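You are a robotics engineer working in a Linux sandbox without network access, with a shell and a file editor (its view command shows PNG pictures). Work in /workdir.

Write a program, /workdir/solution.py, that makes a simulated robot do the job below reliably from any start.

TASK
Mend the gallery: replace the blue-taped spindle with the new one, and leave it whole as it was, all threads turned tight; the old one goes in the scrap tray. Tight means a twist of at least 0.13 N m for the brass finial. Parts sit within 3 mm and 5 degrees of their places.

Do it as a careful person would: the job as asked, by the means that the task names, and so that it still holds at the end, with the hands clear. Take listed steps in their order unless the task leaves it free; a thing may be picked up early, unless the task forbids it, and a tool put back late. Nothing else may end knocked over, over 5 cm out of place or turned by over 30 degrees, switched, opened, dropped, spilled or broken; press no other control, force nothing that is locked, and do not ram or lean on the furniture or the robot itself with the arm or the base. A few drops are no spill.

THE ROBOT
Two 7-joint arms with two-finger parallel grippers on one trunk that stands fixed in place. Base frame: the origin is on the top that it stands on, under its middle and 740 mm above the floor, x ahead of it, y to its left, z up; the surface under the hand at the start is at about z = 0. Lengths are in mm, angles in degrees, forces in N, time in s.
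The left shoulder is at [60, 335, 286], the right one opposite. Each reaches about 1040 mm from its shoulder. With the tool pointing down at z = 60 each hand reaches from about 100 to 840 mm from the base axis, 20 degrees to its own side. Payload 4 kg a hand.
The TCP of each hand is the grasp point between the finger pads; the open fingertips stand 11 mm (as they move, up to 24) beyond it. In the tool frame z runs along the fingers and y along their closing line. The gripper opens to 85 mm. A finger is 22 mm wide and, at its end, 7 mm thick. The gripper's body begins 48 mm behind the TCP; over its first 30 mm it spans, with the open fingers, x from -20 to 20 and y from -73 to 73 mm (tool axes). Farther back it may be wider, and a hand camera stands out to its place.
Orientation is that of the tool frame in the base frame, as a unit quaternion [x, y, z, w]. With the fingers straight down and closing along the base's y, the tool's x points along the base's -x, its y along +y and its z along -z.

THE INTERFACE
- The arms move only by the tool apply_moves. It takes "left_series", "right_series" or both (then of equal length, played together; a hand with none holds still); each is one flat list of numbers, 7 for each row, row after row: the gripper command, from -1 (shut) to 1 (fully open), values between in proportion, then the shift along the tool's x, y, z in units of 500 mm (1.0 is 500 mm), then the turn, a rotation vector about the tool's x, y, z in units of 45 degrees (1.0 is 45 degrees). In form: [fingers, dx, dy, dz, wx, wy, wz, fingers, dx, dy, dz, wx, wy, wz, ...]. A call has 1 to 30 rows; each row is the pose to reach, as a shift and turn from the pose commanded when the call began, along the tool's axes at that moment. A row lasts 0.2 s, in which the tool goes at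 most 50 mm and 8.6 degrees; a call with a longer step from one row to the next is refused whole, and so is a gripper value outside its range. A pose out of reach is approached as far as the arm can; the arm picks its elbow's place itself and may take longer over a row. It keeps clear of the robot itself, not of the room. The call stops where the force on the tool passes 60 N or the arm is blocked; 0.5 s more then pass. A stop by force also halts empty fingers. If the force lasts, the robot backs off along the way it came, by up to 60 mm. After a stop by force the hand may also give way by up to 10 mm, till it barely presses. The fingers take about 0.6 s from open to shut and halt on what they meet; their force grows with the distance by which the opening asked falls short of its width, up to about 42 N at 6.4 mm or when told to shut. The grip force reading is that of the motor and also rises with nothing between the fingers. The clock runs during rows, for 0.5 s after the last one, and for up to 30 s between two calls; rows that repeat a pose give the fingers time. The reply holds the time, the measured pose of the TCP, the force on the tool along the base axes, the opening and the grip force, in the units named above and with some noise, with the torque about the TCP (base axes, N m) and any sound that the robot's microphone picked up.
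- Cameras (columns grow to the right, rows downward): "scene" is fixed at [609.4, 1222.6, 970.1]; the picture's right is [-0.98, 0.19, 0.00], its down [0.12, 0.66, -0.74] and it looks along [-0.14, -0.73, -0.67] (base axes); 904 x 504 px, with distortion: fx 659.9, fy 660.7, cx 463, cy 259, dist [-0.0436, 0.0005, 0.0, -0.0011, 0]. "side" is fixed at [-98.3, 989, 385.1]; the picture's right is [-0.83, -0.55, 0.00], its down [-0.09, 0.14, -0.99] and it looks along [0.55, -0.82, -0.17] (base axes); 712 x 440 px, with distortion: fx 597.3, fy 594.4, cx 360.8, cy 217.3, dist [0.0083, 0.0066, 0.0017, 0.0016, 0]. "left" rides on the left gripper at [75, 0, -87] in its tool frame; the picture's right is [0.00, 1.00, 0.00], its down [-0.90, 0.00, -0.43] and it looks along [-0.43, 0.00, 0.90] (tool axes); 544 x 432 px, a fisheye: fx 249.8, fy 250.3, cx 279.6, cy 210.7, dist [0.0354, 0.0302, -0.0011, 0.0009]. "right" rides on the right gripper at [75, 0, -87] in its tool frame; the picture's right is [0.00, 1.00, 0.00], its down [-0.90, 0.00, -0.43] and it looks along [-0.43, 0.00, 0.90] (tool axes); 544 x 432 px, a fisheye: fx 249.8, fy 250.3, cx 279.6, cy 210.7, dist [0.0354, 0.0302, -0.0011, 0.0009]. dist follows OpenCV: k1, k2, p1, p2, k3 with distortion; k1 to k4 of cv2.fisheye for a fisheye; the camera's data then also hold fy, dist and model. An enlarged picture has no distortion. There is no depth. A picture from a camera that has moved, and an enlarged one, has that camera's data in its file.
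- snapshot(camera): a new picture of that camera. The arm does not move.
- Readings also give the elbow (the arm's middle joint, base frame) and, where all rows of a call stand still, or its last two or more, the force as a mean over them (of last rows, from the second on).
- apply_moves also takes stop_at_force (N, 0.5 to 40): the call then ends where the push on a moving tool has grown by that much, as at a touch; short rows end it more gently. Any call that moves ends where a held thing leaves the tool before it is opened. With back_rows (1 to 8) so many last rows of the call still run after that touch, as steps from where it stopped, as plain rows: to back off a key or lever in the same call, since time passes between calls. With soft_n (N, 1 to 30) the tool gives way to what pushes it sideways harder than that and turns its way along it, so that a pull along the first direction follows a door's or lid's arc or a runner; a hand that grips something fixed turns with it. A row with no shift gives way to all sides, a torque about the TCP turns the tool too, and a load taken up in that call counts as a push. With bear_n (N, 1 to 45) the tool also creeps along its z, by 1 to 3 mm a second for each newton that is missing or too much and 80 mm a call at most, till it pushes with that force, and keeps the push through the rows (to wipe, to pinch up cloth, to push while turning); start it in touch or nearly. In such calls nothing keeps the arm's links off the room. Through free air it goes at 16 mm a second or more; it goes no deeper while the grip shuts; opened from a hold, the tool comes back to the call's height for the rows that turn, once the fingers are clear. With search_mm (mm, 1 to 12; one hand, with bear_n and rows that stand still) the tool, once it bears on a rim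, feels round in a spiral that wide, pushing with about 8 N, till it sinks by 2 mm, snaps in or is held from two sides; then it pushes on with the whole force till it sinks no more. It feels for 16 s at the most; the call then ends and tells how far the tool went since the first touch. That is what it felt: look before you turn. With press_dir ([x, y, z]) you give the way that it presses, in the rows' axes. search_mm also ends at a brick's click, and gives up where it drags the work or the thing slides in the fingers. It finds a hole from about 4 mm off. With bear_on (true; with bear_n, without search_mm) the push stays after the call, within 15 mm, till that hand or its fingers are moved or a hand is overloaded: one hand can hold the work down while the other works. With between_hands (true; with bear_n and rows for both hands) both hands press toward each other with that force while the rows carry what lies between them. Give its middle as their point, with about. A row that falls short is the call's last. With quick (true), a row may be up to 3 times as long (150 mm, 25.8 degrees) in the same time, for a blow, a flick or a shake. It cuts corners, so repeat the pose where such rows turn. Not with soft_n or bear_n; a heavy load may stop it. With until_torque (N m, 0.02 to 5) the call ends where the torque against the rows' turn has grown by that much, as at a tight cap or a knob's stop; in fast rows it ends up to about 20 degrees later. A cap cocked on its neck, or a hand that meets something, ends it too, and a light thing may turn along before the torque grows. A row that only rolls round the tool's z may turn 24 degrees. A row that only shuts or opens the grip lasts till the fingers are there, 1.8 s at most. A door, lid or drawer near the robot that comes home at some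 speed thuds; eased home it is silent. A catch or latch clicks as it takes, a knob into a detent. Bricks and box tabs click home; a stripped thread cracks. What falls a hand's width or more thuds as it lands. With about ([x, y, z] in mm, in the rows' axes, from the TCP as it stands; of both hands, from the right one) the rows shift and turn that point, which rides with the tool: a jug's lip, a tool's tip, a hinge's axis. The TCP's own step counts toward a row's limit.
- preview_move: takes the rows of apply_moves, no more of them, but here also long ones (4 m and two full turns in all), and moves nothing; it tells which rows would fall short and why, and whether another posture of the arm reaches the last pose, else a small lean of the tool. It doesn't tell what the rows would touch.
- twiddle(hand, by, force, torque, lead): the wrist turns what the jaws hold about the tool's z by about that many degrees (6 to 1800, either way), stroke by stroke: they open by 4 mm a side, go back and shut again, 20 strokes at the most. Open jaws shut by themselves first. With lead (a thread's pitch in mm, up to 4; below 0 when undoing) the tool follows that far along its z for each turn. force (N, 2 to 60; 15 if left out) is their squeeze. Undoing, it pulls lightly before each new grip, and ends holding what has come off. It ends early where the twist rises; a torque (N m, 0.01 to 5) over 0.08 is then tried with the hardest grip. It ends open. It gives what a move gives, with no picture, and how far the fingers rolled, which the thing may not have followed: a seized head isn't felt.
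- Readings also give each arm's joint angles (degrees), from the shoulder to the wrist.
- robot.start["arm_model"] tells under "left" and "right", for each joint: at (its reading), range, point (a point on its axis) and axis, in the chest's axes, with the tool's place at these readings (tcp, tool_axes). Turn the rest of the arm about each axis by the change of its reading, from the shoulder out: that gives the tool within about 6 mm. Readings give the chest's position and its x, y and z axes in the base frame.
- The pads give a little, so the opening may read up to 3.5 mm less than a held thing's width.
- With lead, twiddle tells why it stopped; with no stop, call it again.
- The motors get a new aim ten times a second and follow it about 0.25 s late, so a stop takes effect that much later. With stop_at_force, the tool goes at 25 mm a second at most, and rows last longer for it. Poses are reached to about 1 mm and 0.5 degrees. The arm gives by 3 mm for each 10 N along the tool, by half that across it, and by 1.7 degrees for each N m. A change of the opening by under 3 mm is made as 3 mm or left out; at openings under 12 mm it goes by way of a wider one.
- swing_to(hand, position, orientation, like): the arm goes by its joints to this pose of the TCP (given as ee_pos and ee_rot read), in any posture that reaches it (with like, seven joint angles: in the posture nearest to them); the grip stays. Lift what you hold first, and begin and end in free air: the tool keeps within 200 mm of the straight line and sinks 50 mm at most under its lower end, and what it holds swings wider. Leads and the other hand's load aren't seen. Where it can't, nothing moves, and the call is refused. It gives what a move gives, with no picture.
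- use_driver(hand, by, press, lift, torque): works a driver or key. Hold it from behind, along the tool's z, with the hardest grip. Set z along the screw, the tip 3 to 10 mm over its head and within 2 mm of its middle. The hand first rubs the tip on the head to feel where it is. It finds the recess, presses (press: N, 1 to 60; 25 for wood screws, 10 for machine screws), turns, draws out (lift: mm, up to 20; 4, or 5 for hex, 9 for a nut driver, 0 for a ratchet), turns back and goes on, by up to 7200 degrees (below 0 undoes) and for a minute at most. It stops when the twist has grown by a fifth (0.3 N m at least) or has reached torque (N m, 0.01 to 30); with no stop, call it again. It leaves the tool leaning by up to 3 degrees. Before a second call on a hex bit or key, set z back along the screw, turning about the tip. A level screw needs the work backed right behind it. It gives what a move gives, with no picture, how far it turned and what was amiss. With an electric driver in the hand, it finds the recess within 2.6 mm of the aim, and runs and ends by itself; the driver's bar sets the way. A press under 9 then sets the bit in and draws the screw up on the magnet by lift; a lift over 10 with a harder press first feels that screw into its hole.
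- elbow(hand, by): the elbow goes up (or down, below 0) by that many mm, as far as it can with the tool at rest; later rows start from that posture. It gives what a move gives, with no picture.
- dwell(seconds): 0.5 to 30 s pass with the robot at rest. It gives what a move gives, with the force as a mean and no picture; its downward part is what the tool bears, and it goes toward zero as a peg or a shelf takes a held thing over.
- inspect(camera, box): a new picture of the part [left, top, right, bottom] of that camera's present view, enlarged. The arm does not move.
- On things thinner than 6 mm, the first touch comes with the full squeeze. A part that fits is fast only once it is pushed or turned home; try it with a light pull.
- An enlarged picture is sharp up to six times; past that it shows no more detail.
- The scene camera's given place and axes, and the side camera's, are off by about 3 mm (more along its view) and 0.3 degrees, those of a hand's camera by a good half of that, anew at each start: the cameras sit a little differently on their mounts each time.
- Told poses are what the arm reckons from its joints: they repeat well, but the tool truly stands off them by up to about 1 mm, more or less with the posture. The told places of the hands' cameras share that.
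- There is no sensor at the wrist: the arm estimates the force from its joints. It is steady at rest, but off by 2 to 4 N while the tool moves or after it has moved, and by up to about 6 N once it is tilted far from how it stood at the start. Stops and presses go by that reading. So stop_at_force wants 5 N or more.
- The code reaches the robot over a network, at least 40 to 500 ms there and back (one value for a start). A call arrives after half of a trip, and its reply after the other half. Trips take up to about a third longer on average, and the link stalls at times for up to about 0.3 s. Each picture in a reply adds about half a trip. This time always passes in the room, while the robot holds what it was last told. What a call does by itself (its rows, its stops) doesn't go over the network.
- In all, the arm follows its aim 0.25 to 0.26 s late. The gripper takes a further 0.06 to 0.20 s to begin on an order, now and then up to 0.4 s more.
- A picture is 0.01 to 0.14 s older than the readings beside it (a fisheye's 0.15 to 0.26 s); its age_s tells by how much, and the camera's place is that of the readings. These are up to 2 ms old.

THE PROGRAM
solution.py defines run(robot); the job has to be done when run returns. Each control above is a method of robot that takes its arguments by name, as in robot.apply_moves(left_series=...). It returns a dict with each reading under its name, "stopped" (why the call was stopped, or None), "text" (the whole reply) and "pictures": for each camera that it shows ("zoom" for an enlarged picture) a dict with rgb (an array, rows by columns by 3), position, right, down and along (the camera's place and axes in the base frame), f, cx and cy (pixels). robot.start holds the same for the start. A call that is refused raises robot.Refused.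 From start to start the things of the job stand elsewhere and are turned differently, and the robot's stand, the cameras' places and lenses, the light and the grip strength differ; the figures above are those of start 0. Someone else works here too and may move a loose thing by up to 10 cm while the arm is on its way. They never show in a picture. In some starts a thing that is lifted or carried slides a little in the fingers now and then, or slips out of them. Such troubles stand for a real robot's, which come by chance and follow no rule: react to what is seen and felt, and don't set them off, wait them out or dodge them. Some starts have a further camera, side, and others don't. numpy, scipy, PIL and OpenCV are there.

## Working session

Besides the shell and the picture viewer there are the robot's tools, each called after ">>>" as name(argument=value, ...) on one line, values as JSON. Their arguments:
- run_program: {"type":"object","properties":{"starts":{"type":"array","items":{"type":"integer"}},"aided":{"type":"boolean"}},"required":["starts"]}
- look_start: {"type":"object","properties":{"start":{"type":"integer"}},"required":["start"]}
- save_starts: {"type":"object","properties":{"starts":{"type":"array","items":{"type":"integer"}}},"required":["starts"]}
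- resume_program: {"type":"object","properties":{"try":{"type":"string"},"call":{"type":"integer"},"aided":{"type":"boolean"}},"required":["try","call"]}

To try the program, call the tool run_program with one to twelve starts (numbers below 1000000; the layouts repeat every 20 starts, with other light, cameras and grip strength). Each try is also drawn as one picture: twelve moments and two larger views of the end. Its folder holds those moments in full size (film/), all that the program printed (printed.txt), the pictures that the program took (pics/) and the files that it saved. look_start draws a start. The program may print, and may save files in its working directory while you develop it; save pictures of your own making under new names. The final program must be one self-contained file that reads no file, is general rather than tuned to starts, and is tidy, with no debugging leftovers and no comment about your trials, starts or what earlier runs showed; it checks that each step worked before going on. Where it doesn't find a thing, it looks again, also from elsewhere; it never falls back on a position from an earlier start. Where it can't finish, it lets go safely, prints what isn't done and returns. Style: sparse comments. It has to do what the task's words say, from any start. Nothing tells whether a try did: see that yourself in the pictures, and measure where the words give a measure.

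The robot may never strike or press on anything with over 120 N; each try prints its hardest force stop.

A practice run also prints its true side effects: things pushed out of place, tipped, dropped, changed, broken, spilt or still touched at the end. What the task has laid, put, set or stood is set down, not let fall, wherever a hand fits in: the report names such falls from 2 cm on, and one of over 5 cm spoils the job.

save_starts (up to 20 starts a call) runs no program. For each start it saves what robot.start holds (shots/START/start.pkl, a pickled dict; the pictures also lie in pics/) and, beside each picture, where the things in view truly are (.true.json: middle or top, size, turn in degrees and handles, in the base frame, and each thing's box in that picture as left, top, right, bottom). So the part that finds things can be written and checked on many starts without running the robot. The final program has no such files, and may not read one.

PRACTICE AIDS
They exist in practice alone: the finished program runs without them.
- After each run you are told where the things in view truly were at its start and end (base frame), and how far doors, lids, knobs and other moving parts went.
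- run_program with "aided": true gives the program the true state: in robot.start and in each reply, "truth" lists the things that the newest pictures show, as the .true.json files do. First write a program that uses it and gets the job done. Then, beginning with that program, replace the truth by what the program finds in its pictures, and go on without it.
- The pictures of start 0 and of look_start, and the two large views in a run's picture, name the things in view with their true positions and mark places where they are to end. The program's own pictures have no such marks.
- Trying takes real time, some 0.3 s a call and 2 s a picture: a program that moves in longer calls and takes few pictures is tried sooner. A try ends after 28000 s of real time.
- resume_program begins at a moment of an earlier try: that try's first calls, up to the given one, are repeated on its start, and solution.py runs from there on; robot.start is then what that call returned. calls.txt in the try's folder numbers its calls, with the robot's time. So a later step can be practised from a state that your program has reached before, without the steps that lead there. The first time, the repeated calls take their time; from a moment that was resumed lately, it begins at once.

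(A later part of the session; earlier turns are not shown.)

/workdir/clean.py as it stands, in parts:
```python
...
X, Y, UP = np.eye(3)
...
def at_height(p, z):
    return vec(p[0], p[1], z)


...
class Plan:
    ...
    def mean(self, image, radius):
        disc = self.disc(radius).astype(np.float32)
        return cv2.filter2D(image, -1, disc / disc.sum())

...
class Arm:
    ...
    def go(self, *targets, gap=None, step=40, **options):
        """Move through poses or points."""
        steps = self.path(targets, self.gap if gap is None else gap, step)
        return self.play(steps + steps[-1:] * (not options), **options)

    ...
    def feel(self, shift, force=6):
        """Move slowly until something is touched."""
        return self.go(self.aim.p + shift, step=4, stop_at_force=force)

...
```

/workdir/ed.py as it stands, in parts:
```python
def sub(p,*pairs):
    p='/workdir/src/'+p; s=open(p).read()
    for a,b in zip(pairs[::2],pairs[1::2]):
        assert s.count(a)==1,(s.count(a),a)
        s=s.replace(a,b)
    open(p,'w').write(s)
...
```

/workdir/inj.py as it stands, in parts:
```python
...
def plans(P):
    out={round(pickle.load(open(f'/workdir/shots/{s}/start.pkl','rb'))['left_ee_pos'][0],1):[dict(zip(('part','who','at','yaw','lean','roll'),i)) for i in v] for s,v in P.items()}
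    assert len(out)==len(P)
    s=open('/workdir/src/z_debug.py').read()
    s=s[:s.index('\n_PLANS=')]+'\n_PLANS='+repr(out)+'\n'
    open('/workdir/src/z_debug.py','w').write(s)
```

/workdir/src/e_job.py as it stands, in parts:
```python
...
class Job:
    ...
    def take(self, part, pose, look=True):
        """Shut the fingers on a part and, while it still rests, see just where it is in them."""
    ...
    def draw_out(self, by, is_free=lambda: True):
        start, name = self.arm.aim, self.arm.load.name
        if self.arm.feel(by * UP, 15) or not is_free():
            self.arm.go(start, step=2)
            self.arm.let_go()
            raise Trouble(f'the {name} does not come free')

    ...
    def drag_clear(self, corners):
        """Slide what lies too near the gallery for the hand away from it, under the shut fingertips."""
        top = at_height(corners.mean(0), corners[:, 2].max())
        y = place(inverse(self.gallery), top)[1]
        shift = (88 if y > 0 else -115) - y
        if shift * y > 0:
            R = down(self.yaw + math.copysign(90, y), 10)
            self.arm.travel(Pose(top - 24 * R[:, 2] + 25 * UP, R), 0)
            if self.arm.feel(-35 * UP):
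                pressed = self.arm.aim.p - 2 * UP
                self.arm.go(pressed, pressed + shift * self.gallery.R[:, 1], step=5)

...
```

```bash
cd /workdir && sed -n 381,720p src/e_job.py; cat src/z_debug.py; cat mk.sh inj.py ed.py q.sh lg.sh
```

```text
            self.leave_finial(finial)
        raise Trouble(f'the {finial.name} does not come loose')

    def stud_shows(self, finial):
        with suppress(Trouble):
            return bool(self.measure_stud(finial).size)
        return False

    def lift_finial(self, finial):
        """The last part of a turn frees it; the stud then has to stay behind."""
        self.reserve_spot(finial, (0.3 * finial.post, -98))
        foot = self.unscrew(finial)
        roll = min(self.free_roll(foot) - 15, 80)
        grips = [around_ball(foot + BALL + (share + 1) / 2 * UP, self.outward(foot) + share * roll, FINIAL_LEAN)
                 for share in np.linspace(-1, 1, 5)]
        self.reach_in(finial, grips[0])
        self.take(finial, upright(foot))
        self.arm.go(*grips[1:])
        self.draw_out(19, lambda: self.stud_shows(finial))

    def raise_over(self, foot):
        """Bring the held finial upright to a point; one that was picked up lying comes in from the side."""
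        slant = self.arm.slant
        yaws = [self.outward(foot)] * (slant < 5) + [self.yaw + turn for turn in (-90, -60, 90, 60)]
        view_clear = abs(self.arm.hold.R[1, 2]) < 0.2 and (-40 < slant < 5 or 63 < slant < 95)
        for yaw in yaws if view_clear else ():
            tool = self.arm.tool_for(upright(foot), down(yaw, -slant))
            way = self.arm.way_to(Pose(tool.p, down(yaw, FINIAL_LEAN))) + [tool]
            if self.arm.has_room(tool) and self.arm.reaches(*way):
                self.arm.go(*way)
                return
        raise Trouble(f'the {self.arm.load.name} is held askew')

    def place_finial(self, finial):
        """Once on its thread, a finial would lift the gallery with it, so its height has to be right."""
        foot = self.on_gallery(finial.post, z=RAIL_TOP + THREAD_TURNS * PITCH).p

        def locate():
            if self.check_load() or self.arm.slant > 5:
                self.gauge_load(self.on_gallery(0.75 * finial.post, z=RAIL_TOP).p)
            return at_height(self.measure_stud(finial), foot[2])

        self.raise_over(foot + 40 * UP)
        self.seat(locate, STUD_TOP - foot[2], 1.7)
        finial.spot = None

    def tighten(self, finial, foot):
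        """Short strokes with the hardest grip, whose pads slip before the thread can strip."""
        start = self.turning_grip(at_height(foot, RAIL_TOP), 20)
        self.arm.stroke(start, 40, finial.gap, finial.gap, 0 * UP)
        idle, tight = self.arm.reading('moment')[2], 0
        for _ in range(7):
            self.arm.stroke(start, 40, 0, finial.gap, 0 * UP)
            tight += self.arm.reading('moment')[2] - idle > 0.18
            if tight == 2:
                return True
        return False

    def screw_down(self, finial):
        foot, undone = self.measure_on_post(finial)
        for _ in range(4):
            self.turn_finial(finial, foot, THREAD_TURNS * 360 if undone > 1850 else max(undone, 20))
            felt = self.tighten(finial, foot)
            self.leave_finial(finial)
            foot, undone = self.measure_on_post(finial)
            if felt and undone < 280:
                return
        raise Trouble(f'the {finial.name} does not come tight')

    # ---- rail

    def measure_posts(self, _=None):
        """The far post, seen from straight above, sets the gallery's place; the near one its direction."""
        self.stand(self.on_gallery(8, z=225).p, self.yaw)
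        near, far = [measure('post', [self.zoom(top.p + 10 * UP, 24)], POST, [top], (3, 3, 0, 0, 0, 0), 5, 0.45).p
                     for top in (self.on_gallery(x, z=POST_TOP) for x in (-POST_X, POST_X))]
        self.gallery = frame_between(far - 2 * POST_X * unit(far - near), far)

    def measure_on_posts(self, rail):
        home = self.on_gallery(0, z=POST_TOP)
        views = self.from_both_sides(home.p + 14 * UP, 260, rail.size)
        guesses = [compose(home, Pose(z * UP, spin(tip * Y)))
                   for z, tip in ((0, 0), (8, 0), (23, 0), (13, 5), (13, -5))]
        return measure('rail', views, RAIL, guesses, (5, 5, 2, 0, 1, 2), 10, 0.55, home.R)

    def see_rail_home(self, rail):
        if place(self.measure_on_posts(rail), np.outer((-POST_X, POST_X), X))[:, 2].max() > POST_TOP + 3:
            raise Trouble('the rail stands proud')

    def lift_rail(self, rail):
        self.reserve_spot(rail, (0, -160))
        pose = self.measure_on_posts(rail)
        self.reach_in(rail, compose(upright(pose.p, azimuth(pose.R[:, 0])), Pose(vec(8, 0, 23), down(0))))
        self.take(rail, pose, look=False)
        self.draw_out(12)
        clear = self.arm.aim.p + 24 * UP
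        self.arm.go(clear, clear, at_height(rail.spot + 8 * self.gallery.R[:, 0], clear[2]))

    def sockets_show(self, pose):
        view = self.zoom(place(pose, RAIL_SOCKET.points.mean(0)), 20)
        return fit([view], RAIL_SOCKET, pose, (3, 3, 0, 0, 0, 0), 5)[1] > 0.65

    def right_way_up(self):
        return self.arm.hold.R[2, 2] < -0.7 and not self.sockets_show(self.arm.load_pose)

    def take_end(self, rail, roll):
        """The other hand comes in on the level and takes the held rail by its end."""
        end = Pose(place(self.arm.load_pose, vec(-105, 0, 7)), down(-90, 90) @ spin(UP * roll))
        self.other.swing(Pose(end.p - 90 * Y, end.R), like=[-28, 47, -16, 132, -72, 80, -roll])
        self.other.go(end.p - 90 * Y, gap=60)
        if self.other.feel(90 * Y, 10):
            raise Trouble('something is in the way to the rail')
        self.other.grip(0)
        if self.other.width < 8:
            raise Trouble('the rail is not between the fingers')
        self.other.load, self.other.hold = rail, compose(inverse(self.other.pose), self.arm.load_pose)

    def turn_over(self, rail):
        """The other hand rolls the rail's plain face up and hands it back."""
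        arm, other = self.arm, self.other
        rolls = (180,) if arm.hold.R[2, 2] < -0.7 else (90, -180)
        arm.travel(Pose(HANDOVER, down(90) @ Rotation.align_vectors([X], [arm.hold.R[:, 0]])[0].as_matrix()))
        pose = upright(place(arm.load_pose, 7 * UP) - 7 * UP, 90)
        try:
            self.take_end(rail, 90 - rolls[0])
            arm.let_go()
            for by in rolls:
                other.play(other.roll_rows(other.aim, by, 0))
                if not self.sockets_show(pose):
                    break
            self.reach_in(rail, rail.grips(pose)[0], gap=60)
            self.take(rail, pose, look=False)
        finally:
            if other.load and not arm.load:
                other.feel(-other.aim.p[2] * UP)
            other.load = None
            other.grip(60)
            with suppress(Trouble):
                other.go(other.aim.p - 90 * other.aim.R[:, 2])
            self.make_room()

    def hole_shift(self, rail):
        """How far along the held rail its far hole shows from where it should; tipping shifts it."""
        held = self.arm.load_pose
        pose = measure('rail', [self.view_held(rail, held)], RAIL_HOLE, [held], (3, 1, 0, 0, 0, 0), 5, 0.4, held.R)
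        return (pose.p - held.p) @ held.R[:, 0]

    def fit_rail(self, rail):
        """A rail that lands on a stud tips in the fingers, and would jam if pushed on."""
        if not self.right_way_up():
            raise Trouble('the rail is the wrong way up')
        self.arm.travel(self.arm.tool_for(self.on_gallery(0, -90, STUD_TOP + 25)))
        self.check_load()
        self.arm.go(self.arm.tool_for(self.on_gallery(0, 0, STUD_TOP + 25)))
        holes = place(self.arm.hold, np.outer((-POST_X, POST_X), X))
        self.arm.settle(self.arm.tool_for(self.on_gallery(0, 0, STUD_TOP + 4)), holes)
        before = self.hole_shift(rail)
        if abs(before) < 1.2 and not self.arm.feel(-10 * UP) and abs(self.hole_shift(rail) - before) < 0.9:
            self.arm.feel(-22 * UP, 8)
        if self.arm.load_pose.p[2] > POST_TOP + 3:
            self.arm.go(at_height(self.arm.aim.p, STUD_TOP + 45), step=5)
            raise Trouble('the rail does not go onto its studs')
        self.arm.let_go()
        rail.spot = None

    # ---- spindles

    def standing_at_slot(self, spindle):
        """A spindle in the socket, or on the base beside it."""
        homes = [self.on_gallery(self.slot, z=z) for z in (SPINDLE_FOOT, BASE_TOP)]
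        views = self.from_both_sides(homes[0].p + 60 * UP, 215, 50)
        pose = measure(spindle.name, views, SPINDLE, homes, (6, 6, 0, 1, 1, 0), 16, 0.5)
        if not spindle.is_itself(views, self.colours, pose):
            raise Trouble(f'the {spindle.name} was not found')
        return pose

    def pull_old(self, spindle):
        pose, R = self.standing_at_slot(spindle), down(self.yaw + 90, 55)
        self.arm.travel(Pose(pose.p + 92 * UP - 69 * R[:, 2], R), spindle.gap)
        self.reach_in(spindle, Pose(pose.p + 92 * UP - 14 * R[:, 2], R), R[:, 2])
        self.take(spindle, pose, look=False)
        self.draw_out(20)

    def scrap(self, spindle):
        tray = self.find_tray()
        yaw = nearest_turn(azimuth(tray.R[:, 0]), -90, 180)
        self.hover(tray.p + 4 * UP, down(yaw, spindle.resting(self.arm.slant)[1]))
        floor = place(tray, grid(range(-72, 73, 4), (-36, -32, -28, 28, 32, 36)))
        if self.colours.over_bare_bench([self.look()], floor).mean() > 0.08:
            raise Trouble('the scrap tray has moved')
        self.set_down(4)

    def see_scrapped(self, _):
        tray = self.find_tray()
        view = self.zoom(at_height(tray.p, 15), 100)
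        floor = place(tray, grid(range(-60, 61, 2), range(-44, 45, 2), [15]))
        if view.find(self.colours.mask(view, 'tape'), floor).sum() < 15:
            raise Trouble('the old spindle is not in the tray')

    def pull_spare(self, spindle):
        guess, R = self.find_spare(), down(self.yaw + 90)
        self.arm.travel(Pose(guess.p + 150 * UP, R), spindle.gap + 10)
        pose = measure(spindle.name, [self.zoom(guess.p + 65 * UP, 36)], SPINDLE, [guess], (4, 4, 0, 1, 1, 0), 6, 0.5)
        self.reach_in(spindle, Pose(place(pose, 99 * UP), R))
        self.take(spindle, pose)
        self.draw_out(20)

    def measure_socket(self):
        mouth = self.on_gallery(self.slot, z=BASE_TOP)
        return measure('socket', [self.zoom(mouth.p, 16)], SOCKET, [mouth], (2, 2, 0, 0, 0, 0), 3, 0.5).p

    def see_socket_free(self):
        self.stand(self.on_gallery(self.slot, z=175).p, self.yaw + 90)
        self.measure_socket()

    def fit_spare(self, spindle):
        def locate():
            self.check_load()
            return self.measure_socket() - TENON * UP

        if spindle.may_rest(self.arm.slant):
            raise Trouble('the new spindle is held askew')
        above = self.on_gallery(self.slot, z=BASE_TOP + 45)
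        self.arm.travel(self.arm.tool_for(above, down(self.yaw + 90, -self.arm.slant)))
        self.seat(locate, TENON, 3.5)

    def see_fitted(self, spindle):
        home = self.on_gallery(self.slot, z=SPINDLE_FOOT)
        self.stand(home.p + 150 * UP, self.yaw + 90)
        measure(spindle.name, [self.zoom(home.p + 63 * UP, 36)], SPINDLE, [home], (1, 1, 0.5, 2, 2, 0), 3, 0.45)

    # ---- the whole

    def see_whole(self):
        view = self.look_from(self.on_gallery(20, -110, 240).p, self.yaw - 90)
        columns = place(self.gallery, grid(SLOTS, [0], range(62, 86, 2)))
        if self.colours.over_bare_bench([view], columns).reshape(len(SLOTS), -1).mean(1).max() > 0.5:
            raise Trouble('a spindle is missing')

    def make_room(self):
        self.other.swing(Pose(vec(340, -300, 400), down(135)), like=[24, -5, 16, 94, 0, 91, 127])

    def back_off(self):
        if not self.arm.load:
            self.arm.grip(max(self.arm.gap, self.arm.width + 12))
        self.arm.go(at_height(self.arm.aim.p, max(self.arm.aim.p[2], GALLERY_CLEAR + self.arm.hang(self.arm.aim.R))),
                    step=20)

    def attempt(self, step, *args):
        """Whether a step works; if not, the hand is drawn clear."""
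        troubles = (Trouble, ValueError, self.robot.Refused)
        with suppress(*troubles):
            if self.arm.load is not self.rail:
                self.arm.straighten()
        try:
            step(*args)
            return True
        except troubles as trouble:
            self.setback = trouble
        with suppress(*troubles):
            self.back_off()
        return False

    def persist(self, step, *args):
        return any(self.attempt(step, *args) for _ in range(4))

    def bring(self, part, take_from_home, deliver):
        if not self.arm.load:
            found = part.left_at is not None and self.search_bench(part)
            if found:
                self.pick_up(part, *found)
            elif take_from_home:
                take_from_home(part)
            else:
                raise Trouble(f'the {part.name} was not found')
        deliver(part)

    def move(self, part, take_from_home, deliver, check, prepare=None, tries=8):
        """Bring a part until the check passes; after a setback it is put down and taken anew."""
        for k in range(tries):
            if k > 1 and part.left_at is None:
                part.left_at = self.gallery.p
            if prepare and not self.arm.load:
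                self.attempt(prepare)
            self.attempt(self.bring, part, take_from_home, deliver)
            if self.arm.load and part.may_rest(self.arm.slant):
                self.attempt(self.park, part)
            if not self.arm.load and self.attempt(check, part):
                return True
        return False

    def scrap_old(self, tries=8):
        return self.move(self.old, self.pull_old, self.scrap, self.see_scrapped, tries=tries)

    def take_out_old(self):
        """If the old spindle has fallen where the hand cannot get at it yet, the mending goes first."""
        return self.scrap_old(3) or not self.arm.load and self.attempt(self.see_socket_free) or self.scrap_old()

    def leave_old_scrapped(self):
        return self.attempt(self.see_scrapped, self.old) or self.scrap_old()

    def steps(self):
        yield 'move the other arm aside', self.persist, self.make_room
        yield 'find the gallery', self.persist, self.survey
        for finial in self.finials:
            yield f'unscrew the {finial.name}', self.persist, self.unscrew, finial
            yield f'take off the {finial.name}', self.move, finial, self.lift_finial, self.park, self.see_stud_bare
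        yield 'take off the rail', self.move, self.rail, self.lift_rail, self.park, self.measure_posts
        yield 'take out the old spindle', self.take_out_old
        yield 'fit the new spindle', self.move, self.new, self.pull_spare, self.fit_spare, self.see_fitted
        yield 'put the rail back', self.move, self.rail, self.lift_rail, self.fit_rail, self.see_rail_home, self.measure_posts
        for finial in self.finials:
            yield f'put on the {finial.name}', self.move, finial, None, self.place_finial, self.measure_on_post
            yield f'tighten the {finial.name}', self.persist, self.screw_down, finial
        yield 'leave the old spindle in the tray', self.leave_old_scrapped
        yield 'leave the gallery whole', self.persist, self.see_whole

    def put_down_here(self):
        self.arm.feel(-self.arm.aim.p[2] * UP)
        self.arm.let_go()

    def withdraw(self):
        if self.arm.load:
            self.attempt(self.park, self.arm.load)
        if self.arm.load:
            self.attempt(self.put_down_here)
        self.attempt(self.stand, vec(380, 350, 330), 0)


def run(robot):
    job = Job(robot)
    steps = list(job.steps())
    while steps and steps[0][1](*steps[0][2:]):
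        steps.pop(0)
    if steps:
        print(f'Stopped: {job.setback}. Not done:', ', '.join(step[0] for step in steps))
    job.withdraw()


# ======== debugging wrapper (not part of the final program)
import pickle, traceback, inspect as _ins
_LOG=open('dbg.txt','w'); _FITS=[]; _N=[0]; _JOB=[]; _TRUTH={}
np.set_printoptions(suppress=True,linewidth=200)
def _say(*a): print(*a,file=_LOG,flush=True)
def _who():
    return '/'.join([f.function for f in _ins.stack()[2:12][::-1] if f.function[0] not in '_<' and f.function not in('run','measure','go','play','travel','attempt','persist','move','bring','stand','look_from','look','zoom','g','view_held','from_both_sides') and f.filename==_who.__code__.co_filename])
_fit0=fit
def _fit(views,shape,guess,give,reach,axes=np.eye(3)):
    r=_fit0(views,shape,guess,give,reach,axes); w=_who()
    name=[k for k,v in globals().items() if v is shape][0]
    _say('  FIT',len(_FITS),w,name,r[0].p.round(2),'d',(r[0].p-guess.p).round(2),'rot',rotvec(r[0].R@guess.R.T).round(2),'share %.2f'%r[1])
    _FITS.append(dict(who=w,shape=name,pics=[v.lens['_n'] for v in views],eyes=[(v.eye,v.axes) for v in views],pose=tuple(r[0]),guess=tuple(guess),give=give,reach=reach,axes=axes,share=r[1]))
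    return r
fit=_fit
_play0=Arm.play
_INJECT=[]
def _play(self,steps,**o):
    try:
        for inj in list(_INJECT):
            if self.load and inj['part'] in self.load.name and inj['who'] in _who():
                _INJECT.remove(inj); _inject(self,**inj)
        return _play0(self,steps,**o)
    finally:
        P=self.pose; r=self.reply
        _say('#%d'%_N[0],r.get('t'),_who(),P.p,'e',(P.p-self.aim.p).round(1),'yaw %.1f'%self.yaw_of(P),np.degrees(P.R[:2,2]).round(1),'F',r[self.side+'_force'],'Mz',r[self.side+'_moment'][2],'w',self.width,r[self.side+'_grasp_force'],'j',np.round(r[self.side+'_joint angles']).astype(int),(r['stopped'] or '')[:150],*[l[:200] for l in r['text'].split('\n') if 'sound' in l or 'out of reach' in l])
Arm.play=_play
def _inject(arm,part,who,at,yaw=0,lean=0,roll=0):
    J=_JOB[0]; load=arm.load; back=arm.aim; _say('INJECT',part,who,at); print('INJECT',part,at)
    if roll: return _flip(J,arm,load,roll,at)
    arm.travel(Pose(J.on_gallery(*at).p,down(yaw,lean)@spin(X*roll))); arm.load=None
    arm.grip(load.gap+10); arm.go(arm.aim.p-60*arm.aim.R[:,2]); arm.grip(0); arm.travel(Pose(at_height(back.p,max(back.p[2],220)),back.R)); arm.load=load
    arm.grip(0)
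def _flip(J,arm,rail,by,at):
    other=J.other; hold=arm.hold
    arm.travel(Pose(HANDOVER, down(90))); pose=upright(place(arm.load_pose,7*UP)-7*UP,90)
    J.take_end(rail,90-by); arm.let_go(); other.play(other.roll_rows(other.aim,by,0))
    J.reach_in(rail,rail.grips(pose)[0],gap=60); arm.grip(0); other.load=None; other.grip(60); other.go(other.aim.p-90*other.aim.R[:,2]); J.make_room()
    arm.travel(Pose(J.on_gallery(*at).p,down(0))); arm.feel(-60*UP); arm.grip(56); arm.go(arm.aim.p+150*UP); arm.load=rail; arm.grip(0)
_cl0=Job.check_load
def _cl(self,*a,**k):
    h=self.arm.hold; m=_cl0(self,*a,**k); _say('  MOVED',h is not self.arm.hold,h.p.round(1),'slant %.1f'%self.arm.slant,'hold',self.arm.hold.p.round(1)); return m
Job.check_load=_cl
_at0=Job.attempt
def _at(self,step,*a):
    ok=_at0(self,step,*a)
    if not ok:
        m=('FAILED',step.__name__,*[getattr(x,'name','') for x in a[:1]],'|',str(self.setback)[:150],'| t',self.arm.reply.get('t'),'#%d'%_N[0]); _say(*m); print(*m)
    return ok
Job.attempt=_at
class _Spy:
    def __init__(s,r): s._r=r; s.start=r.start; s.Refused=r.Refused; s.pics=[]
    def __getattr__(s,k):
        f=getattr(s._r,k)
        def g(**kw):
            r=f(**kw); _N[0]+=1
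            for p in (r.get('pictures') or {}).values():
                p['_n']=len(s.pics); s.pics.append(dict(p,rgb=cv2.imencode('.png',p['rgb'])[1],who=_who(),call=_N[0]))
                _say('#%d'%_N[0],'PIC',p['_n'],k,_who(),*[(t['name'][:9],t.get('centre'),t['yaw'],t.get('tilt')) for t in r.get('truth') or [] if any(n in t['name'] for n in('finial','spindle','rail','base'))])
            if k=='preview_move': _say('#%d'%_N[0],'PREVIEW',r['text'][:160].replace('\n',' '))
            if k=='swing_to': _say('#%d'%_N[0],'SWING',r.get('t'),r.get(kw['hand']+'_joint angles'),r['stopped'])
            return r
        return g
_init0=Job.__init__
def _init(self,r): _JOB.append(self); _init0(self,r)
Job.__init__=_init
_run=run
def run(robot):
    spy=_Spy(robot)
    _INJECT.extend(_PLANS.get(round(robot.start['left_ee_pos'][0],1),[]))
    try: _run(spy)
    except Exception as e:
        _say(traceback.format_exc()); print('EXC',repr(e)[:200],[f.name for f in traceback.extract_tb(e.__traceback__)][3:])
    finally:
        J=_JOB[0]
        pickle.dump(dict(pics=spy.pics,fits=_FITS,mount=J.mount,grey=getattr(J.colours,'grey',0),bench=getattr(J.colours,'bench',0),gallery=J.gallery and tuple(J.gallery)),open('dbg.pkl','wb'))
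_PLANS={394.1: [{'part': 'rail', 'who': 'park', 'at': (8, -48, 105), 'yaw': 0, 'lean': 0, 'roll': 0}], 372.1: [{'part': 'rail', 'who': 'park', 'at': (8, -40, 105), 'yaw': 0, 'lean': 0, 'roll': 0}], 439.1: [{'part': 'rail', 'who': 'park', 'at': (8, 36, 105), 'yaw': 0, 'lean': 0, 'roll': 0}], 433.8: [{'part': 'old', 'who': 'find_tray', 'at': (-20, 22, 170), 'yaw': 90, 'lean': 55}, {'part': 'new', 'who': 'fit_spare', 'at': (-18, -10, 180), 'yaw': 90, 'lean': 0}], 344.7: [{'part': 'old', 'who': 'find_tray', 'at': (-20, 35, 200), 'yaw': 90, 'lean': 55}, {'part': 'new', 'who': 'fit_spare', 'at': (-18, -24, 220), 'yaw': 90, 'lean': 0}], 370.5: [{'part': 'old', 'who': 'find_tray', 'at': (-10, -10, 220), 'yaw': 90, 'lean': 55}, {'part': 'new', 'who': 'fit_spare', 'at': (-12, 20, 200), 'yaw': 90, 'lean': 0}]}
cd /workdir; cat src/[a-e]_*.py > clean.py; cat clean.py src/z_debug.py > solution.py; python3 -c "import ast;ast.parse(open('solution.py').read())"; wc -l clean.py
import pickle,re,sys
def plans(P):
    out={round(pickle.load(open(f'/workdir/shots/{s}/start.pkl','rb'))['left_ee_pos'][0],1):[dict(zip(('part','who','at','yaw','lean','roll'),i)) for i in v] for s,v in P.items()}
    assert len(out)==len(P)
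    s=open('/workdir/src/z_debug.py').read()
    s=s[:s.index('\n_PLANS=')]+'\n_PLANS='+repr(out)+'\n'
    open('/workdir/src/z_debug.py','w').write(s)
def sub(p,*pairs):
    p='/workdir/src/'+p; s=open(p).read()
    for a,b in zip(pairs[::2],pairs[1::2]):
        assert s.count(a)==1,(s.count(a),a)
        s=s.replace(a,b)
    open(p,'w').write(s)
def cut(p,a,b,new):
    p='/workdir/src/'+p; s=open(p).read(); i=s.index(a); j=s.index(b,i)
    open(p,'w').write(s[:i]+new+s[j:])
#!/bin/sh
# q.sh run from to [width]: condensed log
./lg.sh $1 $2 $3 ${4:-150} | grep -v "PIC\|settle\|search_bench \[\|back_off\|measure_on_posts \[" | awk '!/FIT/ || /share (0\.[5-9]|1)/ || !/share/'
#!/bin/sh
# lg.sh run from to [width]
awk -v a=$2 -v b=$3 '/^#/{n=substr($1,2)+0} n>=a&&n<=b' runs/$1/dbg.txt | sed -E 's/ +/ /g; s/\[ /[/g; s/ \]/]/g; s/(PIC [0-9]+ [a-z]+ [^ ]+).*/\1/' | cut -c1-${4:-210}
```

```bash
cd /workdir && mkdir -p v4b && cp src/* v4b/ && python3 - <<'E'
from ed import *
sub('e_job.py',
"""        top = at_height(corners.mean(0), corners[:, 2].max())
""","""        top = at_height(corners.mean(0), corners[:, 2].max())
""",
"if self.arm.feel(-35 * UP):","if self.arm.feel(-(top[2] + 20) * UP):",
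"""        self.take(spindle, pose, look=False)
        self.draw_out(20)
""","""        self.take(spindle, pose, look=False)
        self.draw_out(20)
        self.arm.go(self.arm.aim.p + 25 * UP - 60 * self.gallery.R[:, 1])
""")
from inj import plans; plans({})
E
sh mk.sh; ls runs | tail -8
```

```text
1499 clean.py
034_start6
034_start7
035_start15
035_start16
035_start18
035_start19
035_start3
035_start7
```

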